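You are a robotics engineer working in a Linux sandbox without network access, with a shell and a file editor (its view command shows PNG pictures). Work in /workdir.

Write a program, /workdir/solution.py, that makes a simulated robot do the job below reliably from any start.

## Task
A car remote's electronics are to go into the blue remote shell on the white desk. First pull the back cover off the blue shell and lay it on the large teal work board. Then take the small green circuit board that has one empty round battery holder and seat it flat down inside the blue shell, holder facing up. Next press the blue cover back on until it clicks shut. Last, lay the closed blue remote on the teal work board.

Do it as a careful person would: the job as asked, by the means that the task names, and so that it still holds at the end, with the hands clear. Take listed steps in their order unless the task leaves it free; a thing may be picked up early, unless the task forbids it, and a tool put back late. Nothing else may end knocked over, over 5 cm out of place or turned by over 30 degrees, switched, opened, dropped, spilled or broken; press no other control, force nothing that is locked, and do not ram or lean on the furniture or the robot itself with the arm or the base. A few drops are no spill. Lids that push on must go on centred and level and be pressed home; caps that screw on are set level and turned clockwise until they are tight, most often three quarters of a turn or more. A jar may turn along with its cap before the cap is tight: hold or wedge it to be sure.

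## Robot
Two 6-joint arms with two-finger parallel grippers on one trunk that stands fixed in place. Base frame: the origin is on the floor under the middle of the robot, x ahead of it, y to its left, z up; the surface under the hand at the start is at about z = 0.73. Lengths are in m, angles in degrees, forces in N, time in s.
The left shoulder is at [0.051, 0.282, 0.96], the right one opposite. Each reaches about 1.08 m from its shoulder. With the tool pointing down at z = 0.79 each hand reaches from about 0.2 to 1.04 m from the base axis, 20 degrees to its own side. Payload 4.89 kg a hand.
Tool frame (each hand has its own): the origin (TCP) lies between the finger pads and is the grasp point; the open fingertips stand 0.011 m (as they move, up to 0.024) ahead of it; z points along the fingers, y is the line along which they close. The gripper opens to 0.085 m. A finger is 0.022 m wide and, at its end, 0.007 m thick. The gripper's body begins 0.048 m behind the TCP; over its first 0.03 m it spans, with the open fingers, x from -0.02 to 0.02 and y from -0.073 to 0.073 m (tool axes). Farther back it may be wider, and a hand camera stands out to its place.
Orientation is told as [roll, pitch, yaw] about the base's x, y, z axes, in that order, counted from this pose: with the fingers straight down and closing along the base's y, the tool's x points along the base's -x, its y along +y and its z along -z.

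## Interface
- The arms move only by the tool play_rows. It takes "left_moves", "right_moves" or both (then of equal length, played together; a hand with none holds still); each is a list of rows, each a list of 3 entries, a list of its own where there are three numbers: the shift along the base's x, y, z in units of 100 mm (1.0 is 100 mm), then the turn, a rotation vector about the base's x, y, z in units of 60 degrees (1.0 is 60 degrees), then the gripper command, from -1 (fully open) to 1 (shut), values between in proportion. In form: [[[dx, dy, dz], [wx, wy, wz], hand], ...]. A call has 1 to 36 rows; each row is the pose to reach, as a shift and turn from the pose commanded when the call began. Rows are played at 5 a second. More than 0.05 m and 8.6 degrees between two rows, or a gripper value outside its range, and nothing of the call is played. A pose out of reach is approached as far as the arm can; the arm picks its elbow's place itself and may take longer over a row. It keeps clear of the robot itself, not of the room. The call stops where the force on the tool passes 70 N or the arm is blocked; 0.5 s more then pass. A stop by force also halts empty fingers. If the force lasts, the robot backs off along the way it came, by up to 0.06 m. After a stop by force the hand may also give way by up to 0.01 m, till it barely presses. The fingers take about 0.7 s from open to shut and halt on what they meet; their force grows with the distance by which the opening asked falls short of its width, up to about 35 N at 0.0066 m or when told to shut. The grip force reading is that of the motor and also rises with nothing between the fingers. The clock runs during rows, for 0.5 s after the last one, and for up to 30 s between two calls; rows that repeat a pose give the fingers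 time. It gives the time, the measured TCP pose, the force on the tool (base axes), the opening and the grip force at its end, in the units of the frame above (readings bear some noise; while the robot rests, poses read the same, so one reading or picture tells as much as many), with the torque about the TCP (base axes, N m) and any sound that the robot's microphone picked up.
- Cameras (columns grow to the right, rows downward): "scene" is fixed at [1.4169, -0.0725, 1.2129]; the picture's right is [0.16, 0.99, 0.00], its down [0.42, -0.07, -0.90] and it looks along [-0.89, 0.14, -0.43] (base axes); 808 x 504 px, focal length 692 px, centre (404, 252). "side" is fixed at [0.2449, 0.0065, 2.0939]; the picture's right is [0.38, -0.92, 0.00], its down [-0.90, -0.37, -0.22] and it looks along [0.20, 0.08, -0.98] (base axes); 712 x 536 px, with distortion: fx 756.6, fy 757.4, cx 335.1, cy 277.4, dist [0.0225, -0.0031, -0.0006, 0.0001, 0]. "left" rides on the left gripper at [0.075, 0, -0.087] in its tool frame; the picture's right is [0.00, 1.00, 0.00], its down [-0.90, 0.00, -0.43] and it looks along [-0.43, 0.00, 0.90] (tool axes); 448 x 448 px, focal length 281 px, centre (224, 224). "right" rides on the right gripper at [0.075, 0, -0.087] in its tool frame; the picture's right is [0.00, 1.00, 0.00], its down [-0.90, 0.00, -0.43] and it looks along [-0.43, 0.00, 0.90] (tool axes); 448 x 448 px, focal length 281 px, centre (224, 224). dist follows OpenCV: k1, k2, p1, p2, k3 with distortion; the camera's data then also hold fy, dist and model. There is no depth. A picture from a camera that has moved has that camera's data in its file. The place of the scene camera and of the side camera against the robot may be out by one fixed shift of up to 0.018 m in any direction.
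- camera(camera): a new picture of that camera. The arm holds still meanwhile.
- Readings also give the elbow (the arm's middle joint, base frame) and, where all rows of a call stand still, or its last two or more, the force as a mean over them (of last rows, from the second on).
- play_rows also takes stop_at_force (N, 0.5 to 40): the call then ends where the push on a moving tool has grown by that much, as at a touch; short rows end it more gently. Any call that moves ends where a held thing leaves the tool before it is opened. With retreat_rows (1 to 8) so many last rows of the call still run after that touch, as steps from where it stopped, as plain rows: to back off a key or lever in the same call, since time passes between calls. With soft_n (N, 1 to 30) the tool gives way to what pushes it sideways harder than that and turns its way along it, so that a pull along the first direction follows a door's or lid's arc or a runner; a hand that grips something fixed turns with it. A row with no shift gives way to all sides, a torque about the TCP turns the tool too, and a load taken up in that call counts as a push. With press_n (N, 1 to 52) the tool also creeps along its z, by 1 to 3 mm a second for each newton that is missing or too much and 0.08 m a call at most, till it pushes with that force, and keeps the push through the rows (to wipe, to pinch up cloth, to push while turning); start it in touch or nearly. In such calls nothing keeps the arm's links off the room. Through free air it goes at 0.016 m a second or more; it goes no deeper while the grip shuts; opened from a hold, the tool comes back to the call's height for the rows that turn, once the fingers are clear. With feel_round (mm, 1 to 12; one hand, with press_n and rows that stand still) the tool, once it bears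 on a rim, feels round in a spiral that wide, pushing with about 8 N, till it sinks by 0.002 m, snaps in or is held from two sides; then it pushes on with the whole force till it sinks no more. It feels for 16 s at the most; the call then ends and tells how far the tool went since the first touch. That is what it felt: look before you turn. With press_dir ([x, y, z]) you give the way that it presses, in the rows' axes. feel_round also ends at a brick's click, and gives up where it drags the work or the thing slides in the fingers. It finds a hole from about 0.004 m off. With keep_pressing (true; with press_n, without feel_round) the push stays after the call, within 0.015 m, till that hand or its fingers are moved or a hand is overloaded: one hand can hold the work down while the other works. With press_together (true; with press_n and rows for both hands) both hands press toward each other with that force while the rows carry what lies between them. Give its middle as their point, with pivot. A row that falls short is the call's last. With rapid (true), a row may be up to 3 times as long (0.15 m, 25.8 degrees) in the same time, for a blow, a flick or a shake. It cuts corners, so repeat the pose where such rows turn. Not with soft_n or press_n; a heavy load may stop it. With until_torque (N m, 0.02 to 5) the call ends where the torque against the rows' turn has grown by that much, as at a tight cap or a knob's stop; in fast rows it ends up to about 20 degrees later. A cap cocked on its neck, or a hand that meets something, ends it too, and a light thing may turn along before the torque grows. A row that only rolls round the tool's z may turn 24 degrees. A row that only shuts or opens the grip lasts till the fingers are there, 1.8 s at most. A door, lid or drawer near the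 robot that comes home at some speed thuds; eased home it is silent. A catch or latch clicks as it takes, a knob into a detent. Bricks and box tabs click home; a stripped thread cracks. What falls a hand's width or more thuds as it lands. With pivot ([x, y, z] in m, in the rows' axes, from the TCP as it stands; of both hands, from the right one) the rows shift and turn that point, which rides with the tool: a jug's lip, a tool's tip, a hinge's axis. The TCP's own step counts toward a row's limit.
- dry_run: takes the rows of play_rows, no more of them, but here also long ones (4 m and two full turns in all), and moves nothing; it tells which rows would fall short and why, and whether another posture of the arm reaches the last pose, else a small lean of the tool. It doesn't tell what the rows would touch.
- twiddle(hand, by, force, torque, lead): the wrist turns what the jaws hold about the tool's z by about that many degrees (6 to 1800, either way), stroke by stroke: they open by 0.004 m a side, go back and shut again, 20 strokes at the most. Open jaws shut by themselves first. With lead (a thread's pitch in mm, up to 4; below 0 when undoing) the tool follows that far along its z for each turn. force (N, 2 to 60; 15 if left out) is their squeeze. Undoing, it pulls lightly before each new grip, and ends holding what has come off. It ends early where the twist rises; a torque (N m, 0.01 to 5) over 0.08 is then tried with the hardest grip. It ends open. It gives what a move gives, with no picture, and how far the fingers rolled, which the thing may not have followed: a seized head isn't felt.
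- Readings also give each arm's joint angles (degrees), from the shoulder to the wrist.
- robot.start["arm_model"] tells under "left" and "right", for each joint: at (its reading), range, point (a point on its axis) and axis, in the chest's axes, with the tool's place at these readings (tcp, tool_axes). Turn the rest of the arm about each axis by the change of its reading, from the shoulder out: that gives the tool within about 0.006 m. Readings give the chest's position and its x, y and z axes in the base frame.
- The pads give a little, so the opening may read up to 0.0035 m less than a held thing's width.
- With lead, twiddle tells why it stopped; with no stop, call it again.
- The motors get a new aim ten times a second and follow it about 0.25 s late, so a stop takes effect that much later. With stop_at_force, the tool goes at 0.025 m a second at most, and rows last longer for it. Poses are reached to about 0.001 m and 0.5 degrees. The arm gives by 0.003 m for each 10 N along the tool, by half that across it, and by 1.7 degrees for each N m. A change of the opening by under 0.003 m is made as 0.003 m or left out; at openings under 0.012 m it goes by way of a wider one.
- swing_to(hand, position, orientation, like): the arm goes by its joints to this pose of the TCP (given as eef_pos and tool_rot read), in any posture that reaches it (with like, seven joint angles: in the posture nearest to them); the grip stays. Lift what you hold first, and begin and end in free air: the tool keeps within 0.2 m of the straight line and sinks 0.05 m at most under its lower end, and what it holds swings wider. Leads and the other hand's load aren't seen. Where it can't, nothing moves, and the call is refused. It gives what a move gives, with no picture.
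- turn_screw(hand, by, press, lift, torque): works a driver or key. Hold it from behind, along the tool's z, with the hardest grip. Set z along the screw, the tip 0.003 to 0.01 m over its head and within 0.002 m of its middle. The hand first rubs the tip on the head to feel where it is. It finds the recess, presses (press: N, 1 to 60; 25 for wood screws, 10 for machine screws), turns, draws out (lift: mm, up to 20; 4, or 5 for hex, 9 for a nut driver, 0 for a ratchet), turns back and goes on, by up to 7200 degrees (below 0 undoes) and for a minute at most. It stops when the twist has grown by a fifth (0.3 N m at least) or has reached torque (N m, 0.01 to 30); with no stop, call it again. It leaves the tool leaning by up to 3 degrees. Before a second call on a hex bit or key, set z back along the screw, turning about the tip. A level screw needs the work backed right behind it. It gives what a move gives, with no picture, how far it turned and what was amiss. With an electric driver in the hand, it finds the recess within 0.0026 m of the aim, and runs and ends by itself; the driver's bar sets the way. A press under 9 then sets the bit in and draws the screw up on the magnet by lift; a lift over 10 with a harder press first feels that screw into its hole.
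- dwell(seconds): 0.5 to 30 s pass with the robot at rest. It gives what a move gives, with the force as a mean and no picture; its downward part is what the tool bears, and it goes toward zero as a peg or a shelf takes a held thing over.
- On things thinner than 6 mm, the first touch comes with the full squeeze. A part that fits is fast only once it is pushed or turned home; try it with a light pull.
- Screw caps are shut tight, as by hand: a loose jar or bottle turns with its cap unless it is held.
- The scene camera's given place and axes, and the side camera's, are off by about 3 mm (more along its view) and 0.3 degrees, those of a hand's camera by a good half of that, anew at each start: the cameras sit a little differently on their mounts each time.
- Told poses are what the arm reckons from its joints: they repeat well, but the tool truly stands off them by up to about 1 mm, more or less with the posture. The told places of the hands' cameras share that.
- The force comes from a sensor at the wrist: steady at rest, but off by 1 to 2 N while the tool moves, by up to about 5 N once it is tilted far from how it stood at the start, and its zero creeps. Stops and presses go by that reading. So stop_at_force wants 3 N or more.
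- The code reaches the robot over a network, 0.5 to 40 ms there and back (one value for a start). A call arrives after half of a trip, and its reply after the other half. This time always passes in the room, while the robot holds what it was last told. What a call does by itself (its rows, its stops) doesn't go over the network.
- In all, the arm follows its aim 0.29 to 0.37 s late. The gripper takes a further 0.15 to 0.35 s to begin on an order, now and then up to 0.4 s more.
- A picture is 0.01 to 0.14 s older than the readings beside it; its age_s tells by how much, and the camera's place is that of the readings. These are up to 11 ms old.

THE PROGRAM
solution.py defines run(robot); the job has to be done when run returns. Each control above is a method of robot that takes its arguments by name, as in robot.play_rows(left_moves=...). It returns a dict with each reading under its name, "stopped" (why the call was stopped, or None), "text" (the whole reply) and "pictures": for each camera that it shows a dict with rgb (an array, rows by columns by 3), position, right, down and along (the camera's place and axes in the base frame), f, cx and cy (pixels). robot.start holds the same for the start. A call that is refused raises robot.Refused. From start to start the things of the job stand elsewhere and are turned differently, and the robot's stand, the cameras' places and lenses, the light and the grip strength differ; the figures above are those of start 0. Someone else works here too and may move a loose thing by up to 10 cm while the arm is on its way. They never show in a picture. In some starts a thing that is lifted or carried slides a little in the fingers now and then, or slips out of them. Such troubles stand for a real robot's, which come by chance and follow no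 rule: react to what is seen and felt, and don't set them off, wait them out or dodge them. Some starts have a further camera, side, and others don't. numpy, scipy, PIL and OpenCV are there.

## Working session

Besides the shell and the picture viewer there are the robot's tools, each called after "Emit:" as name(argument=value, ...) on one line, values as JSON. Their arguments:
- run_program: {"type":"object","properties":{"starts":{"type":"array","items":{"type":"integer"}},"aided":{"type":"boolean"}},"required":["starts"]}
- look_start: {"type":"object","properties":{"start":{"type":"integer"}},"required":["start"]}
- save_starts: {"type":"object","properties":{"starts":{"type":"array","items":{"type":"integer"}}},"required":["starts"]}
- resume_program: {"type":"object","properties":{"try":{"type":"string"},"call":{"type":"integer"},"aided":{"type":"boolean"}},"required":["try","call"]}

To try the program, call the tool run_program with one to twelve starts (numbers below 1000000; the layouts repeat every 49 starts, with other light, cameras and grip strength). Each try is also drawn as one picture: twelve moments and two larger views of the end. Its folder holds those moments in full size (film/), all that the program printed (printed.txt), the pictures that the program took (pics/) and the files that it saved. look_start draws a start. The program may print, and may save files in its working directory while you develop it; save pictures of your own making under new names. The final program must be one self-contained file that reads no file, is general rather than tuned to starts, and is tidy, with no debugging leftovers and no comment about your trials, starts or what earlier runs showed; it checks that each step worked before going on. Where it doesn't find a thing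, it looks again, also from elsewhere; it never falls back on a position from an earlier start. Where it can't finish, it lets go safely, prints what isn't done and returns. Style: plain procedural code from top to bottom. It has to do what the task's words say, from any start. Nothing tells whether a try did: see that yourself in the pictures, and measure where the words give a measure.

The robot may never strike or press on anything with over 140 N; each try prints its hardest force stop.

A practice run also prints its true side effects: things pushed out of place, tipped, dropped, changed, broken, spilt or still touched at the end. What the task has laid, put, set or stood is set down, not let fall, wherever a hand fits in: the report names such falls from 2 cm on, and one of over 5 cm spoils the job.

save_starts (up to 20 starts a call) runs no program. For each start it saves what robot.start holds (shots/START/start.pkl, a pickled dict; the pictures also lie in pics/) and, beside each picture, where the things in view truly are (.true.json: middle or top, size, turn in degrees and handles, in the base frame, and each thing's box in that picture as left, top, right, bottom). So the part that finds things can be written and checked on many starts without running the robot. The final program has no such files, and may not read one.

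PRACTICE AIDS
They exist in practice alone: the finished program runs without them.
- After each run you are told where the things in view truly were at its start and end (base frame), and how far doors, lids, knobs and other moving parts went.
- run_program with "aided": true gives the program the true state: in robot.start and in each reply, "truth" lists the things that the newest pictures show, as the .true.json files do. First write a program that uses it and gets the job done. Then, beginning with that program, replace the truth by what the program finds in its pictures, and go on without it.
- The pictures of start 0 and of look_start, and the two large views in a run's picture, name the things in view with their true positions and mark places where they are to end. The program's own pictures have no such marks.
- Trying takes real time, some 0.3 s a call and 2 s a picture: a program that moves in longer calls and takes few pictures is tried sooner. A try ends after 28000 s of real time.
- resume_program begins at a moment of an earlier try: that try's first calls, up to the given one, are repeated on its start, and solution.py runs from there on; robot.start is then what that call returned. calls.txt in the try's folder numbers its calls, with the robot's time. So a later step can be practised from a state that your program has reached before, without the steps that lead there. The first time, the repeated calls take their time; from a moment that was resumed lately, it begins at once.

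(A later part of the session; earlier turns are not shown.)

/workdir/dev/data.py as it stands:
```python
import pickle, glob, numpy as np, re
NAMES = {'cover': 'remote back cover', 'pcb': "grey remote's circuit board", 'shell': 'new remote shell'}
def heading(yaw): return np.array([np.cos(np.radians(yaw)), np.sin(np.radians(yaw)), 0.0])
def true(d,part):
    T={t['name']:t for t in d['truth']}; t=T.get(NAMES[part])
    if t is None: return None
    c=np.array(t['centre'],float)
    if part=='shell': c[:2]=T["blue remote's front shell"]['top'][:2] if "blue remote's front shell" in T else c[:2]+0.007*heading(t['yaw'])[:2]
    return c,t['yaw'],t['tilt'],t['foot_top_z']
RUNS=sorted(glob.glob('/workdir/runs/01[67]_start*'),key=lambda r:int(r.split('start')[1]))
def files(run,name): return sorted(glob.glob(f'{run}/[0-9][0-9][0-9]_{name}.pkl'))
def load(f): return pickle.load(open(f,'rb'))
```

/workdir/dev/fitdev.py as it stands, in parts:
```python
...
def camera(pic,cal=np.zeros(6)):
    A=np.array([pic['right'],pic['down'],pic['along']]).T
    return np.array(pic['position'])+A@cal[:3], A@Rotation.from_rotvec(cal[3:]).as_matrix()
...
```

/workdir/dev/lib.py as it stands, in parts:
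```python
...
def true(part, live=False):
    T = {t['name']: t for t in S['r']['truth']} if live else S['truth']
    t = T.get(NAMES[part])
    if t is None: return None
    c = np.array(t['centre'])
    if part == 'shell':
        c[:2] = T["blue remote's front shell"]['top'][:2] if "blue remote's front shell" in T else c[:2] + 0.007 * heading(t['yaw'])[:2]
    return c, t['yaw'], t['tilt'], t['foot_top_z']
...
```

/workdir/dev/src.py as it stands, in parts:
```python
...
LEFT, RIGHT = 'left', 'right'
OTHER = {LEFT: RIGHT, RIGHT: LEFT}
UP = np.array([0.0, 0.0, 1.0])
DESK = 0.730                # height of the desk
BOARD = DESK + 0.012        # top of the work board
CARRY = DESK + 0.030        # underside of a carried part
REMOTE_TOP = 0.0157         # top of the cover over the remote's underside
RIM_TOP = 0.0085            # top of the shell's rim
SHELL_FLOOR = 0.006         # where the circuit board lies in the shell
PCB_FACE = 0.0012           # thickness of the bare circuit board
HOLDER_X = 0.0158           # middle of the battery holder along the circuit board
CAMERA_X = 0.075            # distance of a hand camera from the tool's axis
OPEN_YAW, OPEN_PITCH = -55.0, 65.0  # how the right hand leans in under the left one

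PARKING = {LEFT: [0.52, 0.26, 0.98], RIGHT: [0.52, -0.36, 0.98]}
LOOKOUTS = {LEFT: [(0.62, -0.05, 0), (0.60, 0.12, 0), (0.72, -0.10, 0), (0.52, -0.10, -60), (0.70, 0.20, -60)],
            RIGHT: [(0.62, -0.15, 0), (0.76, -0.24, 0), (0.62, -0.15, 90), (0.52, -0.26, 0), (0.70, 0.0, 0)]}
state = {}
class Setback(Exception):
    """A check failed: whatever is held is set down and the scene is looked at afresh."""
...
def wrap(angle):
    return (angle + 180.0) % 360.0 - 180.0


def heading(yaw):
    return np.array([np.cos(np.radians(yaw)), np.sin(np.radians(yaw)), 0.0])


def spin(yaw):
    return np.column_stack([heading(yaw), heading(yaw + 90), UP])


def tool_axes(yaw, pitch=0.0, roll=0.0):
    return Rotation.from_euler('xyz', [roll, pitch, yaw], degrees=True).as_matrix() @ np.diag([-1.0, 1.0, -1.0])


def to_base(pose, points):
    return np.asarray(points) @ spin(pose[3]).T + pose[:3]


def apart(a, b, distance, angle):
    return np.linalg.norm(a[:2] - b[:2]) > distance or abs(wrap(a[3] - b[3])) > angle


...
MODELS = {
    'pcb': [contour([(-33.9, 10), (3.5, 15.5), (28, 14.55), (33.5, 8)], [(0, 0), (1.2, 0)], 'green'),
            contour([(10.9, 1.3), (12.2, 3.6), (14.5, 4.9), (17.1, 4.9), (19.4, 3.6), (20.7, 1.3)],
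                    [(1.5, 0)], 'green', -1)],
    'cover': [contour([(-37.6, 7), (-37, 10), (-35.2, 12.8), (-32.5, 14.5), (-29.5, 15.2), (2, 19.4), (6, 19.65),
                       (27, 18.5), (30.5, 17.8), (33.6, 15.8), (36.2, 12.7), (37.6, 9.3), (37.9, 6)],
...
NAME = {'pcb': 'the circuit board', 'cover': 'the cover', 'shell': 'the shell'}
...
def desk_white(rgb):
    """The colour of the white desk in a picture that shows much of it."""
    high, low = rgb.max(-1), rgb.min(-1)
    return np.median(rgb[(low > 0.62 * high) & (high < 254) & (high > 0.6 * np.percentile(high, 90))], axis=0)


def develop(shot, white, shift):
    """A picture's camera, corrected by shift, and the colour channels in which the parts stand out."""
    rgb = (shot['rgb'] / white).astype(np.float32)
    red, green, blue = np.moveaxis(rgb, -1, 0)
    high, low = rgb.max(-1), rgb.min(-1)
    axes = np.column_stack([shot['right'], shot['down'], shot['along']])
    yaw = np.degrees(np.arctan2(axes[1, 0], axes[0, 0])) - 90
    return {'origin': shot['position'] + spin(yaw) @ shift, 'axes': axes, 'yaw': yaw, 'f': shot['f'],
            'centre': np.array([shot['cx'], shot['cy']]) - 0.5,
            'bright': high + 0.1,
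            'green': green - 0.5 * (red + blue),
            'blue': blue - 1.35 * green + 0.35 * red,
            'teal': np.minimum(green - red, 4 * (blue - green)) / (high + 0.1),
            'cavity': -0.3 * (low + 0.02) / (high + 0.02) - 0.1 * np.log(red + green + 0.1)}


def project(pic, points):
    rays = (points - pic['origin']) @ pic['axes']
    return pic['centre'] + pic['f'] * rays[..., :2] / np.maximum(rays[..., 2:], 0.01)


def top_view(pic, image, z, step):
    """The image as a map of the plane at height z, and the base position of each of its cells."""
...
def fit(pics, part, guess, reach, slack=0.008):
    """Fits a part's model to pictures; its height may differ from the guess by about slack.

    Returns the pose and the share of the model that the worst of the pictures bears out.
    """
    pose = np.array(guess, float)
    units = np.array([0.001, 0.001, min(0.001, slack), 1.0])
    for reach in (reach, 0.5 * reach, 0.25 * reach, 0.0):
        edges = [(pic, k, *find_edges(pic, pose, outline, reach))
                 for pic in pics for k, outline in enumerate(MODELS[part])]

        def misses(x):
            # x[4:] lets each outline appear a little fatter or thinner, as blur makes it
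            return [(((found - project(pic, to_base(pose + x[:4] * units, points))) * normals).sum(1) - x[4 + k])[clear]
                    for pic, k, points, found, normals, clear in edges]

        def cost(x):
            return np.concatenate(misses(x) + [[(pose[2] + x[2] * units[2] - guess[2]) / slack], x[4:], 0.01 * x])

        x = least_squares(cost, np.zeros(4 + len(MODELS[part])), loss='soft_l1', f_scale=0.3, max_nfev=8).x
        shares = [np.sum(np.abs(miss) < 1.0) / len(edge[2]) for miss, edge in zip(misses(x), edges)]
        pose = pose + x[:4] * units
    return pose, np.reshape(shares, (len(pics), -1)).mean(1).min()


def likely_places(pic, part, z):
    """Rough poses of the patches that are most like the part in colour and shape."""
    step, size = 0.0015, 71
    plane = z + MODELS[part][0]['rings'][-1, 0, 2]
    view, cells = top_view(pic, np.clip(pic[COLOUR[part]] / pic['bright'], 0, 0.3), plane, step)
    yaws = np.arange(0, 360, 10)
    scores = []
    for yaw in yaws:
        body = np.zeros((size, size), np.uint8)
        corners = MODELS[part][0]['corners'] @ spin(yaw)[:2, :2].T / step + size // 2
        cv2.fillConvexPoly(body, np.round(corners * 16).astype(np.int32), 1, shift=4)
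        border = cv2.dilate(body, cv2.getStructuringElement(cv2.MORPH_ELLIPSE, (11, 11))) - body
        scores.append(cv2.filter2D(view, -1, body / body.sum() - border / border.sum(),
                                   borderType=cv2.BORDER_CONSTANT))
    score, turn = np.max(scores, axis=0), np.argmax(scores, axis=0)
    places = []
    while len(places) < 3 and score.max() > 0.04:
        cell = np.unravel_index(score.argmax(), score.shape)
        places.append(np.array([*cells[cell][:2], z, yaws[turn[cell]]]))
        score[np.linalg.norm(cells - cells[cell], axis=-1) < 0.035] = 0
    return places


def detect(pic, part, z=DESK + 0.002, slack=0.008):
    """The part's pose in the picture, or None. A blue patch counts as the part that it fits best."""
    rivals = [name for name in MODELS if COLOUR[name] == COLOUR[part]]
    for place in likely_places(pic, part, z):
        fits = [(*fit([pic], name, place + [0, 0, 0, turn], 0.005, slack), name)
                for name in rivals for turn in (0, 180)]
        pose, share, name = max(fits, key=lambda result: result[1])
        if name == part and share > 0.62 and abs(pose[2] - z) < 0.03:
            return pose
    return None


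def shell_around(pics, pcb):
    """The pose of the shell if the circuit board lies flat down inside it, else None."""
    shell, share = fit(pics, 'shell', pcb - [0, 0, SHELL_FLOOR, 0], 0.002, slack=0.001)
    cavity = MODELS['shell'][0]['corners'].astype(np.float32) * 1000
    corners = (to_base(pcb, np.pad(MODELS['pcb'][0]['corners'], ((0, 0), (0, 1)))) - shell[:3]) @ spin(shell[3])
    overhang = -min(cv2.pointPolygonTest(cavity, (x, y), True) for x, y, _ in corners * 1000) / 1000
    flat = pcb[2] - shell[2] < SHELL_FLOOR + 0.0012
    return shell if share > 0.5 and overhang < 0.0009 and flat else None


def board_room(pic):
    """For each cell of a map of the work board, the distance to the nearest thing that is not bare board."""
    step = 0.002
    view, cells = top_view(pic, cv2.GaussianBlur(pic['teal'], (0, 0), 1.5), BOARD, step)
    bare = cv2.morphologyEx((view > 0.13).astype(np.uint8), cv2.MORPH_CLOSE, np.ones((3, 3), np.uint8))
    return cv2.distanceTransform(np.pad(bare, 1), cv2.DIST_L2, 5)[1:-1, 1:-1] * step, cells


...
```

```bash
cd /workdir/dev; python3 - <<'E'
s=open('src.py').read()
def rep(a,b,n=1):
    global s
    assert s.count(a)==n,(a,s.count(a))
    s=s.replace(a,b)
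rep("""PARKING = {LEFT: [0.52, 0.26, 0.98], RIGHT: [0.52, -0.36, 0.98]}
""","""FULL_OPENING = 0.085
MAX_SETBACKS = 14

# For each part: the hand that takes it, that hand's yaw against the part's, the grasp point along the part,
# its width there, the openings for touching and for passing it, the height touched and that of the gripping tips.
GRASPS = {
    'cover': {'hand': LEFT, 'turn': 180, 'x': 0.010, 'width': 0.0395, 'probe': 0.0, 'pass': 0.055,
              'top': REMOTE_TOP, 'tips': 0.0102},
    'shell': {'hand': LEFT, 'turn': 180, 'x': 0.021, 'width': 0.0393, 'probe': 0.028, 'pass': 0.055,
              'top': RIM_TOP, 'tips': 0.0012},
    'pcb': {'hand': RIGHT, 'turn': 0, 'x': HOLDER_X, 'width': 0.0248, 'probe': 0.028, 'pass': 0.033,
            'top': PCB_FACE, 'tips': PCB_FACE},
}
PARKING = {LEFT: np.array([0.52, 0.28, 0.98]), RIGHT: np.array([0.50, -0.42, 0.98])}
""")
rep("""RIM_TOP = 0.0085            # top of the shell's rim
""","""RIM_TOP = 0.0085            # top of the shell's rim, on which the cover lies
""")
rep("""under the left one

FULL""","""under the left one
FULL""")
rep("""            'teal': np.minimum(green - red, 4 * (blue - green)) / (high + 0.1),
""","""            'board': np.minimum(green - red, 4 * (blue - green)) / (high + 0.1) - 0.13,
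            'desk': np.minimum(low / (high + 0.02) - 0.72, low - 0.5),
""")
rep("""        shares = [np.sum(np.abs(miss) < 1.0) / len(edge[2]) for miss, edge in zip(misses(x), edges)]
        pose = pose + x[:4] * units
    return pose, np.reshape(shares, (len(pics), -1)).mean(1).min()
""","""        shares = [np.sum(np.abs(miss) < 1.0) / len(edge[2]) for miss, edge in zip(misses(x), edges)]
        pose = pose + x[:4] * units
    return pose, np.average(np.reshape(shares, (len(pics), -1)), 1, [3, 1][:len(MODELS[part])]).min()
""")
rep("pic['bright'], 0, 0.3), plane","pic['bright'], 0, 0.2), plane")
a=s.index("def detect("); b=s.index("def shell_around(")
s=s[:a]+'''def detect(pic, part, z=DESK + 0.002):
    """The part's pose in the picture, or None."""
    def best_fit(name, place):
        return max((fit([pic], name, place + [0, 0, 0, turn], 0.005) for turn in (0, 180)), key=lambda f: f[1])

    for place in likely_places(pic, part, z):
        pose, share = best_fit(part, place)
        # from afar the cover also passes for the shell's cavity, but not the other way round
        if share > 0.62 and abs(pose[2] - z) < 0.03 and not (part == 'shell' and best_fit('cover', place)[1] > 0.8):
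            return pose
    return None


'''+s[b:]
a=s.index("def board_room(")
s=s[:a]+'''def free_room(pic, surface, z):
    """For each cell of a map of the desk or the work board, the distance to anything but that bare surface."""
    step = 0.002
    view, cells = top_view(pic, cv2.GaussianBlur(pic[surface], (0, 0), 1.5), z, step)
    bare = cv2.morphologyEx((view > 0).astype(np.uint8), cv2.MORPH_CLOSE, np.ones((3, 3), np.uint8))
    return cv2.distanceTransform(np.pad(bare, 1), cv2.DIST_L2, 5)[1:-1, 1:-1] * step, cells


def board_share(pic, pose):
    """The share of the cover's close surroundings that is work board."""
    outline = MODELS['cover'][0]
    points = to_base(pose, outline['rings'][0] + 0.009 * np.cross(outline['tangents'], UP))
    return np.mean(map_coordinates(pic['board'], project(pic, points).T[::-1], order=1, cval=-1) > -0.03)


# ---------------------------------------------------------------- moving

def tcp(hand):
    return np.array(state['readings'][hand + '_eef_pos'])


def attitude(hand):
    """The tool's yaw, pitch and roll; the yaw counts on past half a turn, as the wrist does."""
    roll, pitch, yaw = state['readings'][hand + '_tool_rot']
    return np.array([state['yaw'][hand] + wrap(yaw - state['yaw'][hand]), pitch, roll])


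def opening(hand):
    return state['readings'][hand + '_gripper_width']


def leaning():
    return attitude(RIGHT)[1] > OPEN_PITCH - 10


def tip_length(width):
    """How far the fingertips stand ahead of the TCP at this opening."""
    return np.interp(width, [0, 0.02, 0.032, 0.04, 0.06, 0.085], [0.0239, 0.0241, 0.0233, 0.0223, 0.0187, 0.0108])


def middle_yaw(hand, place):
    """The yaw at which the wrist is in the middle of its range, with the tool pointing down at this place."""
    side = 1 if hand == LEFT else -1
    dx, dy = place[0] - 0.06, place[1] - side * 0.42
    return np.degrees(np.arctan2(dy, dx) + side * np.arcsin(0.134 / np.hypot(dx, dy)))


def reachable(hand, place, yaw):
    middle = middle_yaw(hand, place)
    return middle + np.clip(wrap(yaw - middle), -172, 172)


def play(hand, rows, **options):
    """Plays (shift, turn) rows, checks that nothing was lost or hit, and tells whether a touch ended them."""
    command = 1 - 2 * state['opening'][hand] / FULL_OPENING
    moves = [[(10 * shift).tolist(), (turn / 60).tolist(), command] for shift, turn in rows]
    reply = state['readings'] = state['robot'].play_rows(**{hand + '_moves': moves}, **options)
    state['yaw'][hand] = attitude(hand)[0]
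    state['heard'] += ' '.join(line for line in reply['text'].splitlines() if line.startswith('heard'))
    touched = 'changed by as much' in (reply['stopped'] or '')
    if reply['stopped'] and not touched:
        raise Setback(reply['stopped'])
    for side, held in state['held'].items():
        if opening(side) < 0.012:
            raise Setback(NAME[held['part']] + ' slipped out of the fingers')
    return touched


def move(hand, position, yaw=None, pitch=0.0, step=0.04, rest=2, **options):
    """Moves in a straight line, keeping the attitude if no yaw is given, and tells whether it met something."""
    for _ in range(4):
        angles = attitude(hand)
        shift = position - tcp(hand)
        turn = np.zeros(3) if yaw is None else [yaw, pitch, 0.0] - angles
        count = int(max(1, np.ceil(np.linalg.norm(shift) / step), np.ceil(np.linalg.norm(turn) / 8)))
        most = 20 if np.linalg.norm(turn) > 160 else 34
        shares = np.minimum(np.arange(1, count + rest + 1) / count, 1)[:most if count > most else None]
        turns = Rotation.from_matrix([tool_axes(*(angles + share * turn)) @ tool_axes(*angles).T for share in shares])
        if play(hand, zip(np.outer(shares, shift), turns.as_rotvec(degrees=True)), **options):
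            return True
        if count <= most:
            break
    return False


def rise(hand, height, step=0.01):
    move(hand, tcp(hand) + height * UP, step=step, rest=0)


def touch_down(hand, depth, force=3):
    return move(hand, tcp(hand) - depth * UP, step=0.001, rest=0, stop_at_force=force)


def hold_still(hand, **options):
    play(hand, np.zeros((5, 2, 3)), **options)


def set_fingers(hand, width):
    state['opening'][hand] = width
    hold_still(hand)


def park(hand):
    if np.linalg.norm(tcp(hand) - PARKING[hand]) > 0.02:
        if tcp(hand)[2] < DESK + 0.12:
            move(hand, np.append(tcp(hand)[:2], DESK + 0.13), step=0.02, rest=0)
        state['opening'][hand] = FULL_OPENING
        move(hand, PARKING[hand], 0.0, rest=0)


# ---------------------------------------------------------------- looking

def picture(hand):
    shot = state['robot'].camera(camera=hand)['pictures'][hand]
    if hand not in state['white']:
        state['white'][hand] = desk_white(shot['rgb'].astype(np.float32))
    return develop(shot, state['white'][hand], state['camera shift'][hand])


def survey(hand, lookout):
    x, y, yaw = lookout
    state['opening'][hand] = FULL_OPENING
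    move(hand, np.array([x, y, DESK + 0.27]), yaw, 15.0)
    return picture(hand)


def view(hand, pose, yaw, z, ahead, side=0.0):
    """A picture with the TCP at height z, in which the pose lies so far ahead of the camera and to its side."""
    place = np.append(pose[:2], z) + spin(yaw) @ [CAMERA_X - ahead, side, 0.0]
    move(hand, place, yaw, step=0.025 if hand in state['held'] else 0.04)
    return picture(hand)


def measure(hand, part, guess, turn):
    """Triangulates a part from two close views, following it if it has moved: pose and pictures, or None."""
    state['opening'][hand] = FULL_OPENING
    for _ in range(3):
        yaw = reachable(hand, guess, guess[3] + turn)
        z = np.clip(guess[2], DESK, BOARD) + 0.065
        pics = [view(hand, guess, yaw, z, 0.025)]
        found = detect(pics[0], part, guess[2])
        if found is None:
            return None
        if not apart(found, guess, 0.015, 10):
            pics.append(view(hand, found, yaw, z, 0.09))
            pose, share = fit(pics, part, found, 0.004, slack=0.02)
            if share > 0.55:
                return pose, pics
        guess = found
    return None


def locate(hand, part, turn=None):
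    """Measures a part where it was last seen, or else searches the desk for it: its pose and two pictures."""
    if not leaning():
        park(OTHER[hand])
    for lookout in [None] + LOOKOUTS[hand]:
        guess = state['last seen'].pop(part, None) if lookout is None else detect(survey(hand, lookout), part)
        result = guess is not None and measure(hand, part, guess, GRASPS[part]['turn'] if turn is None else turn)
        if result:
            state['last seen'][part] = result[0]
            return result
    raise Setback(NAME[part] + ' is not to be seen')


def locate_for_grasp(hand, part):
    """The part's pose. The first time, views from two sides also show how far the camera is off on its mount."""
    if hand in state['calibrated']:
        return locate(hand, part)[0]
    pose = state['last seen'].get(part)
    if pose is None:
        pose = locate(hand, part)[0]
    turn = GRASPS[part]['turn']
    aside = -120 if wrap(pose[3] + turn - middle_yaw(hand, pose)) > 0 else 120
    for _ in range(3):
        other, other_pics = locate(hand, part, turn + aside)
        pose, pics = locate(hand, part, turn)
        axes, other_axes = spin(pics[0]['yaw'])[:2, :2], spin(other_pics[0]['yaw'])[:2, :2]
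        error = np.linalg.lstsq(axes - other_axes, (pose - other)[:2], rcond=None)[0]
        if np.linalg.norm(state['camera shift'][hand][:2] - error) < 0.007 and not apart(pose, other, 0.015, 2):
            state['camera shift'][hand][:2] -= error
            state['calibrated'].add(hand)
            pose[:2] -= axes @ error
            return pose
    raise Setback(NAME[part] + ' does not lie still')


def free_place(surface, z, near):
    """A pose with room around it on the desk or on the work board, as close to near as can be."""
    for lookout in LOOKOUTS[LEFT][1::-1] if surface == 'board' else LOOKOUTS[LEFT][:2]:
        room, cells = free_room(survey(LEFT, lookout), surface, z)
        room[(np.abs(cells[..., 0] - 0.60) > 0.16) | (np.abs(cells[..., 1] - 0.05) > 0.28)] = 0
        merit = 10 * np.minimum(room, 0.08 if surface == 'board' else 0.06)
        cell = np.unravel_index(np.argmax(merit - np.linalg.norm(cells[..., :2] - near[:2], axis=-1)), room.shape)
        if room[cell] > 0.048:
            return np.append(cells[cell], 180.0)
    raise Setback('there is no free place on the ' + surface)


# ---------------------------------------------------------------- handling parts

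def close_on(hand, part, pose):
    """Shuts the fingers on a part that lies at this pose."""
    set_fingers(hand, 0.0)
    if opening(hand) > 0.012:
        state['held'][hand] = {'part': part, 'offset': offset_in_hand(hand, pose)}
        state['set down'].discard(part)
    if abs(opening(hand) - GRASPS[part]['width']) > 0.002:
        raise Setback('the fingers have no proper hold of ' + NAME[part])


def offset_in_hand(hand, pose):
    yaw = attitude(hand)[0]
    return np.append((pose[:3] - tcp(hand)) @ spin(yaw), wrap(pose[3] - yaw))


def carried_pose(hand):
    """Where the held part should be by the arm's readings."""
    offset, yaw = state['held'][hand]['offset'], attitude(hand)[0]
    return np.append(tcp(hand) + spin(yaw) @ offset[:3], yaw + offset[3])


def seen_in_hand(hand):
    """Where the held part is by the hand's camera, which also shows whether it has slid."""
    held, pic, guess = state['held'][hand], picture(hand), carried_pose(hand)
    guess[2] = (pic['origin'] + pic['axes'] @ held['from camera'])[2]
    pose, share = fit([pic], held['part'], guess, 0.004, slack=0.00001)
    if share < 0.4:
        raise Setback(NAME[held['part']] + ' sits askew in the fingers')
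    held['offset'] = offset_in_hand(hand, pose)
    return pose


def pick(part, pose, twist=0.0):
    """Feels for the part's top, grips it and lifts it to the carrying height."""
    grasp = GRASPS[part]
    hand = grasp['hand']
    point = to_base(pose, [grasp['x'], 0.0, grasp['top'] + tip_length(grasp['probe'])])
    state['opening'][hand] = grasp['probe']
    move(hand, point + 0.025 * UP, reachable(hand, point, pose[3] + grasp['turn'] + twist), step=0.015)
    hold_still(hand)
    move(hand, point + 0.009 * UP, step=0.006)
    if not touch_down(hand, 0.018):
        rise(hand, 0.04)
        raise Setback(NAME[part] + ' is no longer under the fingers')
    # the touch tells the true height, and with it the camera's error in height
    error = tcp(hand)[2] - point[2]
    pose = pose + [0.0, 0.0, error, 0.0]
    state['camera shift'][hand][2] += error
    if grasp['tips'] < grasp['top']:
        rise(hand, 0.003)
        set_fingers(hand, grasp['pass'])
        point[2] = pose[2] + grasp['tips'] + tip_length(grasp['width'])
        move(hand, point, step=0.003, stop_at_force=6)
    state['last seen'].pop(part, None)
    close_on(hand, part, pose)
    pic = picture(hand)
    state['held'][hand]['from camera'] = (pose[:3] - pic['origin']) @ pic['axes']
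    rise(hand, CARRY - lowest_point(hand), step=0.006)


def lowest_point(hand):
    bare_cover = state['held'][hand]['part'] == 'cover' and state['open']
    return carried_pose(hand)[2] + (RIM_TOP if bare_cover else 0.0)


def carry(hand, pose, step=0.02):
    """Brings the held part to this pose."""
    offset = state['held'][hand]['offset']
    yaw = reachable(hand, pose, pose[3] - offset[3])
    move(hand, pose[:3] - spin(yaw) @ offset[:3], yaw, step=step)


def release(hand):
    part = state['held'].pop(hand)['part']
    set_fingers(hand, max(GRASPS[part]['pass'], opening(hand) + 0.008))
    rise(hand, 0.035)


def put_down(hand):
    """Sets the held part down at its resting place."""
    part = state['held'][hand]['part']
    place = state['rest'][part]
    z = carried_pose(hand)[2] + CARRY - lowest_point(hand)
    if lowest_point(hand) < CARRY - 0.003:
        rise(hand, CARRY - lowest_point(hand), step=0.006)
    carry(hand, np.array([place[0], place[1], z, place[3]]))
    if not touch_down(hand, z - (DESK - RIM_TOP - 0.005)):
        raise Setback('nothing bears ' + NAME[part])
    pose = carried_pose(hand)
    release(hand)
    state['last seen'][part] = pose
    if part != 'shell' or pose[2] < DESK + 0.003:
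        state['set down'].add(part)


def sight_shell(hand, filled):
    """Measures the shell from both sides, while the hand carries a part low over the desk."""
    marker, lift = ('pcb', SHELL_FLOOR) if filled else ('shell', 0.0)
    guess, z = state['last seen'].pop('shell'), tcp(hand)[2]
    for _ in range(3):
        yaw = reachable(hand, guess, guess[3] - state['held'][hand]['offset'][3])
        near = np.sign((tcp(hand) - guess[:3]) @ heading(yaw + 90)) or 1.0
        pics = [view(hand, guess, yaw, z, 0.035, side) for side in (0.055 * near, -0.055 * near)]
        found = [pose for pose in (detect(pic, marker, guess[2] + lift) for pic in pics) if pose is not None]
        if not found:
            break
        pose, share = fit(pics, marker, found[-1], 0.004, slack=0.02)
        if share > 0.55 and not apart(pose, guess, 0.015, 10):
            shell = shell_around(pics, pose) if filled else pose
            if shell is None:
                break
            state['last seen']['shell'] = shell
            return shell
        guess = found[-1] - [0.0, 0.0, lift, 0.0]
    state['seated'] = False
    raise Setback('the shell is not as it was left')


def fit_onto(hand, shell, height):
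    """Lines the held part up with the shell, lowers it till it touches at about this height in it, and lets go."""
    target = shell + [0.0, 0.0, height + 0.005, 0.0]
    carry(hand, np.array([target[0], target[1], carried_pose(hand)[2], target[3]]))
    carry(hand, target, step=0.005)
    for _ in range(5):
        pose = seen_in_hand(hand)
        if not apart(pose, target, 0.0003, 0.4):
            break
        carry(hand, target)
    if apart(pose, target, 0.0008, 1.0):
        raise Setback('the part does not line up with the shell')
    if not touch_down(hand, 0.010):
        raise Setback('the shell is no longer under the hand')
    part = state['held'][hand]['part']
    release(hand)
    state['last seen'][part] = shell + [0.0, 0.0, height, 0.0]


def take_over():
    """The left hand takes the shell from the leaning right hand, whose fingers reach too low to set it down."""
    shell, grasp = carried_pose(RIGHT), GRASPS['shell']
    if 'cover' not in state['set down']:
        state['rest']['shell'] = free_place('desk', DESK, shell)
    point = to_base(shell, [grasp['x'], 0.0, grasp['tips'] + tip_length(grasp['width'])])
    state['opening'][LEFT] = grasp['pass']
    move(LEFT, point + 0.045 * UP, OPEN_YAW)
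    move(LEFT, point, OPEN_YAW, step=0.008, stop_at_force=8)
    close_on(LEFT, 'shell', shell)


def withdraw():
    """The leaning right hand lets go and backs out the way it came."""
    state['held'].pop(RIGHT, None)
    set_fingers(RIGHT, 0.06)
    move(RIGHT, tcp(RIGHT) - 0.08 * tool_axes(OPEN_YAW, OPEN_PITCH)[:, 2], step=0.02, rest=0)
    park(RIGHT)


def empty_hands():
    """Sets down whatever the hands hold."""
    if leaning() and RIGHT in state['held']:
        if state['open'] and state['held'].get(LEFT, {}).get('part') == 'cover':
            put_down(LEFT)
        if LEFT not in state['held']:
            take_over()
    if leaning():
        withdraw()
    for hand in list(state['held']):
        put_down(hand)


def recover():
    """After a setback: forgets what has slipped out, sets down the rest and lifts the hands clear."""
    state['readings'] = state['robot'].dwell(seconds=1.5)
    state['held'] = {hand: held for hand, held in state['held'].items() if opening(hand) > 0.012}
    state['calibrated'].clear()
    for hand in (LEFT, RIGHT):
        if hand not in state['held'] and tcp(hand)[2] < DESK + 0.08 and not (hand == RIGHT and leaning()):
            move(hand, np.append(tcp(hand)[:2], DESK + 0.09), step=0.01, rest=0)
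    empty_hands()


# ---------------------------------------------------------------- the steps of the job

def open_remote():
    """The left hand lifts the remote by its cover, the right one grips the shell, and the left one pulls."""
    home = locate(LEFT, 'cover')[0]
    spot = free_place('board', BOARD, home)
    home = locate_for_grasp(LEFT, 'cover')
    state['rest'].update(cover=home, shell=home)
    state['set down'].clear()
    state['laid'] = False
    pick('cover', home)
    carry(LEFT, np.array([np.clip(home[0], 0.52, 0.64), np.clip(home[1], -0.14, -0.02), CARRY, OPEN_YAW + 180]))
    remote = seen_in_hand(LEFT)

    axes = tool_axes(OPEN_YAW, OPEN_PITCH)
    upper_corner = tip_length(0.04) * axes[:, 2] + 0.011 * axes[:, 0]
    point = to_base(remote, [0.005, 0.0, 0.005]) - upper_corner
    state['opening'][RIGHT] = 0.06
    move(RIGHT, point - 0.09 * axes[:, 2] + 0.06 * UP, OPEN_YAW, OPEN_PITCH, rest=0)
    move(RIGHT, point - 0.05 * axes[:, 2], OPEN_YAW, OPEN_PITCH)
    if move(RIGHT, point, OPEN_YAW, OPEN_PITCH, step=0.005, stop_at_force=8):
        raise Setback('something is in the way of the right hand')
    move(RIGHT, point, OPEN_YAW, OPEN_PITCH)
    close_on(RIGHT, 'shell', remote)

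    state['heard'] = ''
    for _ in range(8):
        play(LEFT, [(lift * UP, np.zeros(3)) for lift in (0.001, 0.002, 0.003, 0.003, 0.003)])
        gap = carried_pose(LEFT)[2] - carried_pose(RIGHT)[2]
        if 'pop' in state['heard'] or (gap > 0.007 and abs(state['readings']['left_contact_force'][2]) < 2.5):
            break
    else:
        raise Setback('the cover does not come off')
    state['open'], state['rest']['cover'] = True, spot
    rise(LEFT, max(0.0, 0.009 - gap))
    move(LEFT, tcp(LEFT) - 0.05 * heading(OPEN_YAW), step=0.015, rest=0)
    empty_hands()


def lay_on_board():
    """Checks that the cover, alone or on the remote, has been laid on the work board; if not, lays it there."""
    cover, pics = locate(LEFT, 'cover')
    if 'cover' in state['set down'] and board_share(pics[0], cover) > 0.8:
        state['open'] = bool(cover[2] < BOARD - RIM_TOP / 2)
        state['laid'] = True
        return
    state['rest']['cover'] = free_place('board', BOARD, cover)
    pick('cover', locate_for_grasp(LEFT, 'cover'))
    put_down(LEFT)


def set_shell_down():
    """Picks up a shell that has fallen and sets it down flat on the desk."""
    state['rest']['shell'] = free_place('desk', DESK, locate(LEFT, 'shell')[0])
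    pick('shell', locate_for_grasp(LEFT, 'shell'))
    put_down(LEFT)


def seat_pcb():
    """Checks whether the circuit board lies flat in the shell; if not, takes it by its holder and puts it there."""
    pcb, pics = locate(RIGHT, 'pcb')
    shell = shell_around(pics, pcb)
    if shell is not None:
        state['last seen']['shell'], state['seated'] = shell, True
        return
    shell = state['last seen'].get('shell')
    if shell is None:
        shell = locate(RIGHT, 'shell')[0] if pcb[2] < DESK + 0.003 else pcb - [0.0, 0.0, RIM_TOP, 0.0]
        state['last seen']['shell'] = shell
    pcb = locate_for_grasp(RIGHT, 'pcb')
    state['rest'].setdefault('pcb', pcb)
    # the holder is round, so the hand may take it a little twisted to keep its wrist in range
    twist = min(range(-20, 21, 2), key=lambda twist: 0.1 * abs(twist) + max(
        162, *(abs(wrap(pose[3] + twist - middle_yaw(RIGHT, pose))) for pose in (pcb, shell))))
    pick('pcb', pcb, twist)
    fit_onto(RIGHT, sight_shell(RIGHT, filled=False), RIM_TOP - PCB_FACE)


def close_remote():
    """Sets the cover on the shell and presses on its middle till it snaps shut."""
    cover = locate_for_grasp(LEFT, 'cover')
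    state['laid'] = False
    pick('cover', cover)
    shell = sight_shell(LEFT, filled=True)
    state['heard'] = ''
    fit_onto(LEFT, shell, 0.002)
    cover = locate(LEFT, 'cover')[0]
    if cover[2] < shell[2] - 0.003 or cover[2] > shell[2] + 0.005 or apart(cover, shell, 0.002, 3):
        raise Setback('the cover does not lie square on the shell')

    middle = to_base(cover, [0.0, 0.0, REMOTE_TOP + tip_length(0.0)])
    set_fingers(LEFT, 0.0)
    move(LEFT, middle + 0.005 * UP, step=0.01)
    if not touch_down(LEFT, 0.009):
        raise Setback('the cover is no longer under the fingers')
    force = 8
    try:
        while 'snap' not in state['heard'] and force <= 52:
            hold_still(LEFT, press_n=force)
            force += 4
    finally:
        rise(LEFT, 0.05, step=0.003)
    if 'snap' not in state['heard'] or 'pop' in state['heard'].split('snap')[-1]:
        raise Setback('the cover has not snapped shut')
    state['open'] = False


def steps_left():
    assembled = state['seated'] and not state['open']
    fallen = state['open'] and not state['seated'] and 'shell' not in state['set down']
    steps = [(not assembled and not state['open'], open_remote, 'pull the cover off'),
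             (not assembled and not state['laid'], lay_on_board, 'lay the cover on the work board'),
             (fallen, set_shell_down, 'set the shell down'),
             (not state['seated'], seat_pcb, 'seat the circuit board'),
             (not assembled, close_remote, 'press the cover on'),
             (not assembled or not state['laid'], lay_on_board, 'lay the remote on the work board')]
    return [(step, words) for due, step, words in steps if due]


def let_go_and_park():
    """Leaves the hands empty and clear of everything, whatever has happened."""
    for hand in (LEFT, RIGHT):
        try:
            if state['held'].pop(hand, None):
                touch_down(hand, 0.06)
                set_fingers(hand, 0.055)
            if hand == RIGHT and leaning():
                withdraw()
            park(hand)
        except (Setback, state['robot'].Refused) as trouble:
            print('The', hand, 'hand could not be parked:', trouble)


def run(robot):
    state.update({'robot': robot, 'readings': robot.start, 'heard': '', 'yaw': {LEFT: 0.0, RIGHT: 0.0},
                  'opening': {LEFT: FULL_OPENING, RIGHT: FULL_OPENING}, 'white': {}, 'calibrated': set(),
                  'camera shift': {LEFT: np.zeros(3), RIGHT: np.zeros(3)}, 'last seen': {}, 'held': {},
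                  'rest': {}, 'set down': set(), 'open': False, 'seated': False, 'laid': False})
    upset = False
    for _ in range(MAX_STEPS):
        try:
            if upset:
                recover()
                upset = False
            if not steps_left():
                break
            steps_left()[0][0]()
        except (Setback, robot.Refused) as trouble:
            print('Setback:', trouble)
            upset = True
    let_go_and_park()
    left = [words for _, words in steps_left()]
    print('Not done: ' + '; '.join(left) if left else 'The closed remote lies on the work board.')
'''
rep("MAX_SETBACKS = 14","MAX_STEPS = 32              # steps and repeats of steps, after which the program gives up")
open('src.py','w').write(s)
E
cat > t2.py <<'E'
from t1 import *
import sys
names=sys.argv[1].split(','); part=sys.argv[2]; idx=[int(a) for a in sys.argv[3].split(',')] if len(sys.argv)>3 else None
for name in names:
    ok=0;n=0
    for run in RUNS:
        for i,f in enumerate(files(run,name)):
            if idx and i not in idx: continue
            d=load(f); p=pic(run,d); t=true(d,part)
            z=DESK+0.002 if t is None or name.startswith('survey') else {'cover':t[3][1]-0.0157,'pcb':t[3][0],'shell':t[3][0]}[part]
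            pose=detect(p,part,z); u=None if t is None else project(p,t[0])
            vis=t is not None and (np.abs(u-224)<200).all()
            hit=pose is not None and t is not None and np.linalg.norm(pose[:2]-t[0][:2])<0.012 and abs(wrap(pose[3]-t[1]))<6
            n+=vis; ok+=hit and vis
            if pose is not None and not hit: print('  FALSE',f[-28:],pose,t)
            elif vis and not hit: print('  miss',f[-28:],u.round())
    print(part,name,ok,'/',n)
E
export OMP_NUM_THREADS=1; (python3 t2.py survey,survey2,final cover; python3 t2.py remote,cover cover 0,1,2,3,6,7; python3 t2.py survey,survey2 shell) > /tmp/a.txt & (python3 t2.py survey,survey2 pcb; python3 t2.py pcb,filled pcb 0,1,2,6,7,8,9; python3 t2.py shell shell 1,2,7,8,9,10)  > /tmp/b.txt; wait; cut -c1-200 /tmp/a.txt /tmp/b.txt
```

```text
  FALSE s/017_start33/003_survey.pkl [  0.53  -0.09   0.74 179.52] None
cover survey 47 / 47
cover survey2 22 / 22
cover final 12 / 12
cover remote 72 / 72
  miss ns/017_start45/024_cover.pkl [135. 278.]
cover cover 71 / 72
  miss ns/016_start0/001_survey.pkl [271. 179.]
  miss ns/016_start0/002_survey.pkl [252. 255.]
  miss ns/016_start0/003_survey.pkl [ 78. 196.]
  miss ns/016_start0/004_survey.pkl [194. 196.]
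  miss ns/017_start1/001_survey.pkl [268. 218.]
  miss ns/017_start1/002_survey.pkl [216. 253.]
  miss ns/017_start1/003_survey.pkl [ 81. 231.]
  miss ns/017_start1/004_survey.pkl [194. 232.]
  miss ns/017_start2/001_survey.pkl [231. 139.]
  miss ns/017_start2/002_survey.pkl [291. 217.]
  FALSE ns/017_start2/003_survey.pkl [ 0.53 -0.13  0.76  6.97] (array([ 0.53, -0.14,  0.73]), -180.0, 0, [0.73, 0.739])
  miss ns/017_start2/004_survey.pkl [153. 154.]
  miss ns/016_start3/001_survey.pkl [307. 216.]
  miss ns/016_start3/002_survey.pkl [216. 288.]
  miss ns/016_start3/003_survey.pkl [118. 233.]
  FALSE ns/016_start3/004_survey.pkl [ 0.62 -0.04  0.74  1.23] (array([ 0.63, -0.04,  0.73]), -180.0, 0, [0.73, 0.739])
  miss ns/017_start5/001_survey.pkl [271. 179.]
  miss ns/017_start5/002_survey.pkl [252. 255.]
  miss ns/017_start5/003_survey.pkl [ 78. 195.]
  miss ns/017_start5/004_survey.pkl [194. 196.]
  miss s/017_start12/001_survey.pkl [233. 179.]
  miss s/017_start12/002_survey.pkl [254. 218.]
  miss s/017_start12/003_survey.pkl [ 41. 197.]
  miss s/017_start12/004_survey.pkl [155. 196.]
  miss s/017_start17/001_survey.pkl [269. 217.]
  miss s/017_start17/002_survey.pkl [216. 254.]
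  miss s/017_start17/003_survey.pkl [ 82. 232.]
  miss s/017_start17/004_survey.pkl [194. 232.]
  miss s/017_start21/002_survey.pkl [215. 219.]
  miss s/017_start21/003_survey.pkl [ 44. 232.]
  miss s/017_start21/004_survey.pkl [157. 232.]
  miss s/017_start33/001_survey.pkl [271. 138.]
  miss s/017_start33/002_survey.pkl [290. 255.]
  miss s/017_start33/003_survey.pkl [ 75. 156.]
  miss s/017_start33/004_survey.pkl [192. 155.]
  miss s/017_start37/001_survey.pkl [231. 218.]
  miss s/017_start37/002_survey.pkl [216. 219.]
  miss s/017_start37/003_survey.pkl [ 45. 232.]
  miss s/017_start37/004_survey.pkl [157. 234.]
  miss s/017_start40/001_survey.pkl [231. 179.]
  miss s/017_start40/002_survey.pkl [255. 218.]
  miss s/017_start40/004_survey.pkl [155. 195.]
  miss s/017_start45/001_survey.pkl [271. 179.]
  miss s/017_start45/002_survey.pkl [251. 254.]
  miss s/017_start45/003_survey.pkl [ 78. 194.]
  miss s/017_start45/004_survey.pkl [193. 194.]
shell survey 2 / 48
shell survey2 24 / 24
  miss ns/016_start0/003_survey.pkl [ 94. 280.]
  miss s/017_start17/004_survey.pkl [ 63. 373.]
  miss s/017_start37/003_survey.pkl [ 42. 374.]
pcb survey 40 / 43
pcb survey2 24 / 24
pcb pcb 84 / 84
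  miss ns/017_start2/070_filled.pkl [136. 173.]
pcb filled 76 / 77
shell shell 69 / 69
```

```bash
cd /workdir/dev; cat > t3.py <<'E'
from t1 import *
def around(pics,pcb):
    shell, share = fit(pics, 'shell', pcb - [0, 0, SHELL_FLOOR, 0], 0.002, slack=0.001)
    cavity = MODELS['shell'][0]['corners'].astype(np.float32) * 1000
    corners = (to_base(pcb, np.pad(MODELS['pcb'][0]['corners'], ((0, 0), (0, 1)))) - shell[:3]) @ spin(shell[3])
    overhang = -min(cv2.pointPolygonTest(cavity, (x, y), True) for x, y, _ in corners * 1000)
    return shell,share,overhang,(pcb[2]-shell[2])*1e3
if __name__=='__main__':
  for run in RUNS:
    fs=files(run,'filled'); ds=[load(f) for f in fs]
    t=true(ds[7],'pcb'); ts=true(ds[7],'shell')
    line=run[-7:]+' pcbz %s tilt %s '%(t and t[3],t and t[2])
    for pair in [(7,8),(9,10),(3,4)]:
        pics=[pic(run,ds[i]) for i in pair]
        g=detect(pics[0],'pcb',0.736)
        if g is None: line+=' | none'; continue
        pose,s=fit(pics,'pcb',g,0.004,slack=0.02)
        sh,s2,ov,h=around(pics,pose)
        line+=' | %.2f %.2f ov %.2f h %.1f d%s'%(s,s2,ov,h,((pose-sh)*[1e3,1e3,0,1])[[0,1,3]].round(1))
    print(line)
  for run in RUNS:
    ds=[load(f) for f in files(run,'pcb')]; pics=[pic(run,ds[i]) for i in (6,7)]
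    pose,s=fit(pics,'pcb',detect(pics[0],'pcb',0.73),0.004,slack=0.02); print('%.2f/%.2f'%(s,around(pics,pose)[1]),end=' ')
  print()
E
cat > t4.py <<'E'
from t1 import *
for part,ring,idx,names in [('cover','remote',(6,7),['remote_gripped','remote_held']),('cover','cover',(7,8),['cover_gripped','cover_held','cover_beside','cover_over']),('pcb','pcb',(6,7),['pcb_gripped','pcb_held','pcb_beside','pcb_over'])]:
  for run in RUNS:
    fs=files(run,ring); pics=[pic(run,load(fs[i])) for i in idx]
    g=detect(pics[0],part,0.732); pose,s=fit(pics,part,g,0.004,slack=0.02)
    line='%s %s %.2f'%(run[-7:],ring,s); fc=None
    for n in names:
        f=files(run,n); f=f[0] if ring=='remote' else f[-1]
        p=pic(run,load(f))
        if fc is None: fc=(pose[:3]-p['origin'])@p['axes']; dy=pose[3]-p['yaw']
        guess=np.append(p['origin']+p['axes']@fc,p['yaw']+dy)
        q,s=fit([p],part,guess,0.004,slack=0.00001)
        line+=' | %.2f %s'%(s,np.r_[((q-guess)[:3]@spin(p['yaw']))[:2]*1e3,wrap(q[3]-guess[3])].round(1))
    print(line)
E
export OMP_NUM_THREADS=1; python3 t3.py > /tmp/a.txt & python3 t4.py > /tmp/b.txt; wait; cat /tmp/a.txt /tmp/b.txt
```

```text
_start0 pcbz [0.736, 0.74] tilt 0  | 1.00 0.98 ov -0.14 h 6.6 d[-0.1  1.1  0.1] | 0.95 0.96 ov -0.29 h 6.5 d[-0.1  1.   0. ] | 0.88 0.93 ov -0.04 h 7.4 d[ 0.2  1.3 -0.2]
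_start1 pcbz [0.73, 0.734] tilt 0  | 0.92 0.29 ov -1.05 h 7.1 d[ 0.3 -0.1 -0.1] | none | 1.00 0.59 ov -0.95 h 7.3 d[ 0.3  0.1 -0.3]
_start2 pcbz [0.736, 0.744] tilt 7  | 0.96 0.49 ov -0.19 h 8.7 d[-0.7  0.8 -0.4] | none | 0.68 0.47 ov 0.53 h 7.8 d[-0.8  1.7 -0.1]
_start3 pcbz [0.73, 0.734] tilt 0  | none | none | 0.49 0.58 ov -0.33 h 9.1 d[ 0.6  1.  -0.2]
_start5 pcbz [0.736, 0.74] tilt 0  | 1.00 0.99 ov -0.96 h 6.2 d[-0.4  0.  -0.6] | 0.99 1.00 ov -0.92 h 6.1 d[-0.4 -0.  -0.7] | 0.99 0.98 ov -0.83 h 6.8 d[-0.2  0.3 -0.6]
start12 pcbz [0.736, 0.74] tilt 0  | 0.88 0.99 ov -0.77 h 5.7 d[-0.3 -0.4  0.4] | 1.00 1.00 ov -0.73 h 6.1 d[-0.4 -0.5  0.4] | 0.94 1.00 ov -0.92 h 6.7 d[-0.2 -0.2  0.5]
start17 pcbz [0.73, 0.734] tilt 0  | 1.00 0.31 ov -0.89 h 6.4 d[-0.1 -0.3 -0.1] | none | 0.95 1.00 ov -0.41 h 9.0 d[-0.2  1.1 -0.2]
start21 pcbz [0.736, 0.74] tilt 0  | 1.00 0.96 ov -0.95 h 5.8 d[-0.3 -0.   0.4] | 0.90 1.00 ov -0.93 h 5.6 d[-0.3  0.   0.5] | 0.93 0.94 ov -0.95 h 6.1 d[-0.3  0.1  0.5]
start33 pcbz [0.736, 0.74] tilt 0  | 1.00 1.00 ov -0.75 h 6.2 d[-0.8 -0.3 -0.1] | 0.98 0.99 ov -0.78 h 6.1 d[-0.8 -0.3 -0. ] | 1.00 1.00 ov -0.87 h 6.5 d[-0.5 -0.3  0.1]
start37 pcbz [0.736, 0.743] tilt 6  | 0.98 0.53 ov -0.02 h 7.5 d[ 0.7  1.2 -0.4] | 0.85 0.53 ov -0.55 h 8.5 d[ 0.6  0.4 -0.2] | 0.90 0.32 ov 0.64 h 6.9 d[ 0.8  1.9 -0.3]
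start40 pcbz [0.736, 0.74] tilt 0  | 0.90 0.99 ov -0.60 h 6.1 d[-1.   0.6  0.4] | 0.93 0.99 ov -0.60 h 6.2 d[-1.   0.5  0.4] | 1.00 0.88 ov -0.58 h 6.8 d[-0.7  0.6  0.3]
start45 pcbz [0.736, 0.74] tilt 0  | 1.00 0.98 ov -0.95 h 7.3 d[-0.6 -0.2  0.3] | 1.00 0.98 ov -1.06 h 6.2 d[-0.2 -0.2  0.2] | 0.96 0.93 ov -1.13 h 6.7 d[-0.  -0.   0.3]
0.85/0.00 0.75/0.51 1.00/0.02 0.99/0.12 1.00/0.00 1.00/0.00 1.00/0.00 1.00/0.00 1.00/0.01 1.00/0.03 0.75/0.16 1.00/0.11 
_start0 remote 0.73 | 0.75 [-1.   0.6 -0.1] | 0.89 [-0.7  0.3  0.1]
_start1 remote 0.87 | 0.90 [ 0.6 -0.  -0.1] | 0.93 [ 0.1 -0.1 -0. ]
_start2 remote 0.87 | 0.91 [ 0.5  0.1 -0. ] | 0.91 [ 0.4 -0.2  0.1]
_start3 remote 0.88 | 0.82 [-0.1 -0.3  0. ] | 0.91 [-0.2 -0.4  0.1]
_start5 remote 0.97 | 0.93 [ 0.7 -0.   0. ] | 0.92 [ 0.5 -0.4  0. ]
start12 remote 0.88 | 0.88 [-0.3  0.1 -0.1] | 0.93 [-0.4 -0.1  0. ]
start17 remote 0.80 | 0.88 [ 0.5 -0.8 -0.1] | 0.97 [ 0.3 -1.   0. ]
start21 remote 0.61 | 0.46 [-0.6  0.2  0.7] | 0.94 [ 0.6 -0.1  0.3]
start33 remote 0.86 | 0.86 [ 0.3 -0.1 -0. ] | 0.96 [ 0.2 -0.2  0.1]
start37 remote 0.74 | 0.78 [-0.4 -0.9  0.2] | 0.94 [-0.3 -1.   0.3]
start40 remote 0.68 | 0.47 [-2.7 -0.6  0.1] | 0.93 [ 0.4 -0.8  0.5]
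start45 remote 0.95 | 0.91 [-0.3 -0.4  0.1] | 0.84 [-0.1 -1.   0.3]
_start0 cover 0.86 | 0.80 [-0.3  0.4  0.2] | 0.87 [-0.3  0.4  0.3] | 0.82 [-0.4  0.5  0.8] | 0.85 [-0.8  0.3  0.1]
_start1 cover 0.98 | 0.92 [ 0.2 -0.2 -0. ] | 0.94 [ 0.1 -0.2 -0. ] | 0.91 [ 0.3 -0.4 -0.1] | 0.90 [ 0.  -0.3 -0.1]
_start2 cover 1.00 | 0.96 [-0.3 -0.5  0.1] | 0.96 [-0.3 -0.6  0.1] | 0.88 [-0.2 -0.2  0.2] | 0.97 [-0.6 -0.4 -0.1]
_start3 cover 0.94 | 0.79 [ 0.2 -1.2  0.1] | 0.81 [ 0.3 -1.2  0. ] | 0.82 [ 0.2 -1.1 -0.1] | 0.84 [ 0.2 -1.2  0.1]
_start5 cover 1.00 | 0.94 [-0.9 -0.8  0.2] | 0.95 [-1.  -0.7  0.2] | 0.91 [-1.1 -0.8  0. ] | 0.94 [-1.1 -0.7  0.1]
start12 cover 0.98 | 0.89 [-0.4  0.3 -0.1] | 0.94 [-0.5  0.3 -0.1] | 0.92 [-0.5  0.4 -0.1] | 0.80 [-2.   0.3 -2. ]
start17 cover 0.99 | 0.91 [-0.3 -0.3  0.1] | 0.92 [-0.3 -0.3  0.3] | 0.94 [-0.3 -0.4  0.1] | 0.94 [-0.6 -0.3  0.3]
start21 cover 0.94 | 0.69 [-1.  -1.   0.1] | 0.70 [-1.1 -1.   0.1] | 0.94 [-1.  -1.1 -0.1] | 0.94 [-1.3 -1.2  0.1]
start33 cover 0.98 | 0.92 [0.2 0.7 0. ] | 0.91 [0.2 0.7 0. ] | 0.84 [ 0.2  0.5 -0.2] | 0.92 [-0.1  0.6  0. ]
start37 cover 0.90 | 0.91 [ 0.1  0.1 -0.2] | 0.96 [ 0.   0.1 -0.1] | 0.94 [ 0.1  0.2 -0.1] | 0.86 [-0.2  0.  -0.3]
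start40 cover 0.96 | 0.68 [ 0.6 -1.1  0.3] | 0.71 [ 0.5 -1.1  0.3] | 0.09 [ 2.2  2.8 -0.1] | 0.12 [-3.6  1.1  0. ]
start45 cover 0.93 | 0.88 [0.  0.1 0.1] | 0.88 [-0.   0.1  0.1] | 0.82 [0.2 0.7 0.1] | 0.94 [-0.   0.3 -0.2]
_start0 pcb 0.85 | 0.49 [0.4 0.7 0.7] | 0.46 [0.3 0.7 0.8] | 0.54 [0.4 0.7 0.8] | 0.55 [-0.2  0.8  0.9]
_start1 pcb 0.75 | 0.42 [-0.3  0.8 -0.8] | 0.42 [-0.3  0.8 -0.7] | 0.18 [-10.8  -1.1   2.8] | 0.06 [-5.9 -1.3  2.5]
_start2 pcb 1.00 | 0.74 [-0.   0.2 -0.5] | 0.73 [-0.   0.2 -0.5] | 0.66 [ 0.   0.3 -0.4] | 0.64 [-0.1  0.4 -0.3]
_start3 pcb 0.99 | 0.53 [-0.6 -0.6  0.3] | 0.29 [-4.9 -1.8  0.4] | 0.20 [12.1  2.5  6.9] | 0.00 [0. 0. 0.]
_start5 pcb 1.00 | 0.54 [ 0.   0.4 -0.7] | 0.54 [ 0.   0.4 -0.7] | 0.62 [ 0.1  0.4 -0.7] | 0.65 [-0.3  0.4 -0.7]
start12 pcb 1.00 | 0.73 [-0.   0.8  0.3] | 0.74 [-0.1  0.8  0.4] | 0.75 [0.  0.7 0.1] | 0.75 [-0.3  0.7  0.2]
start17 pcb 1.00 | 0.65 [-0.2  0.3 -0.2] | 0.62 [-0.2  0.3 -0.2] | 0.03 [-12.3  -1.3  13.9] | 0.00 [0. 0. 0.]
start21 pcb 1.00 | 0.61 [-0.1  0.1 -0.2] | 0.61 [-0.1  0.1 -0.3] | 0.71 [-0.2  0.1 -0.2] | 0.51 [-0.6  0.1 -0.4]
start33 pcb 1.00 | 0.72 [-0.4  0.2 -0.9] | 0.67 [-0.4  0.2 -1. ] | 0.64 [-0.5  0.3 -1.2] | 0.62 [-0.6  0.2 -0.9]
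start37 pcb 1.00 | 0.03 [-0.4 -2.1  0.7] | 0.03 [-0.4 -2.7  2.2] | 0.09 [-0.3 -0.2 -3. ] | 0.03 [-0.2 -3.   3.3]
start40 pcb 0.75 | 0.52 [ 0.2 -0.3 -0.8] | 0.52 [ 0.2 -0.3 -0.9] | 0.69 [ 0.1 -0.3 -0.9] | 0.69 [-0.2 -0.3 -0.8]
start45 pcb 1.00 | 0.67 [0.1 0.3 0.2] | 0.70 [0.1 0.3 0.2] | 0.67 [0.2 0.3 0.2] | 0.69 [-0.1  0.3  0.2]
```

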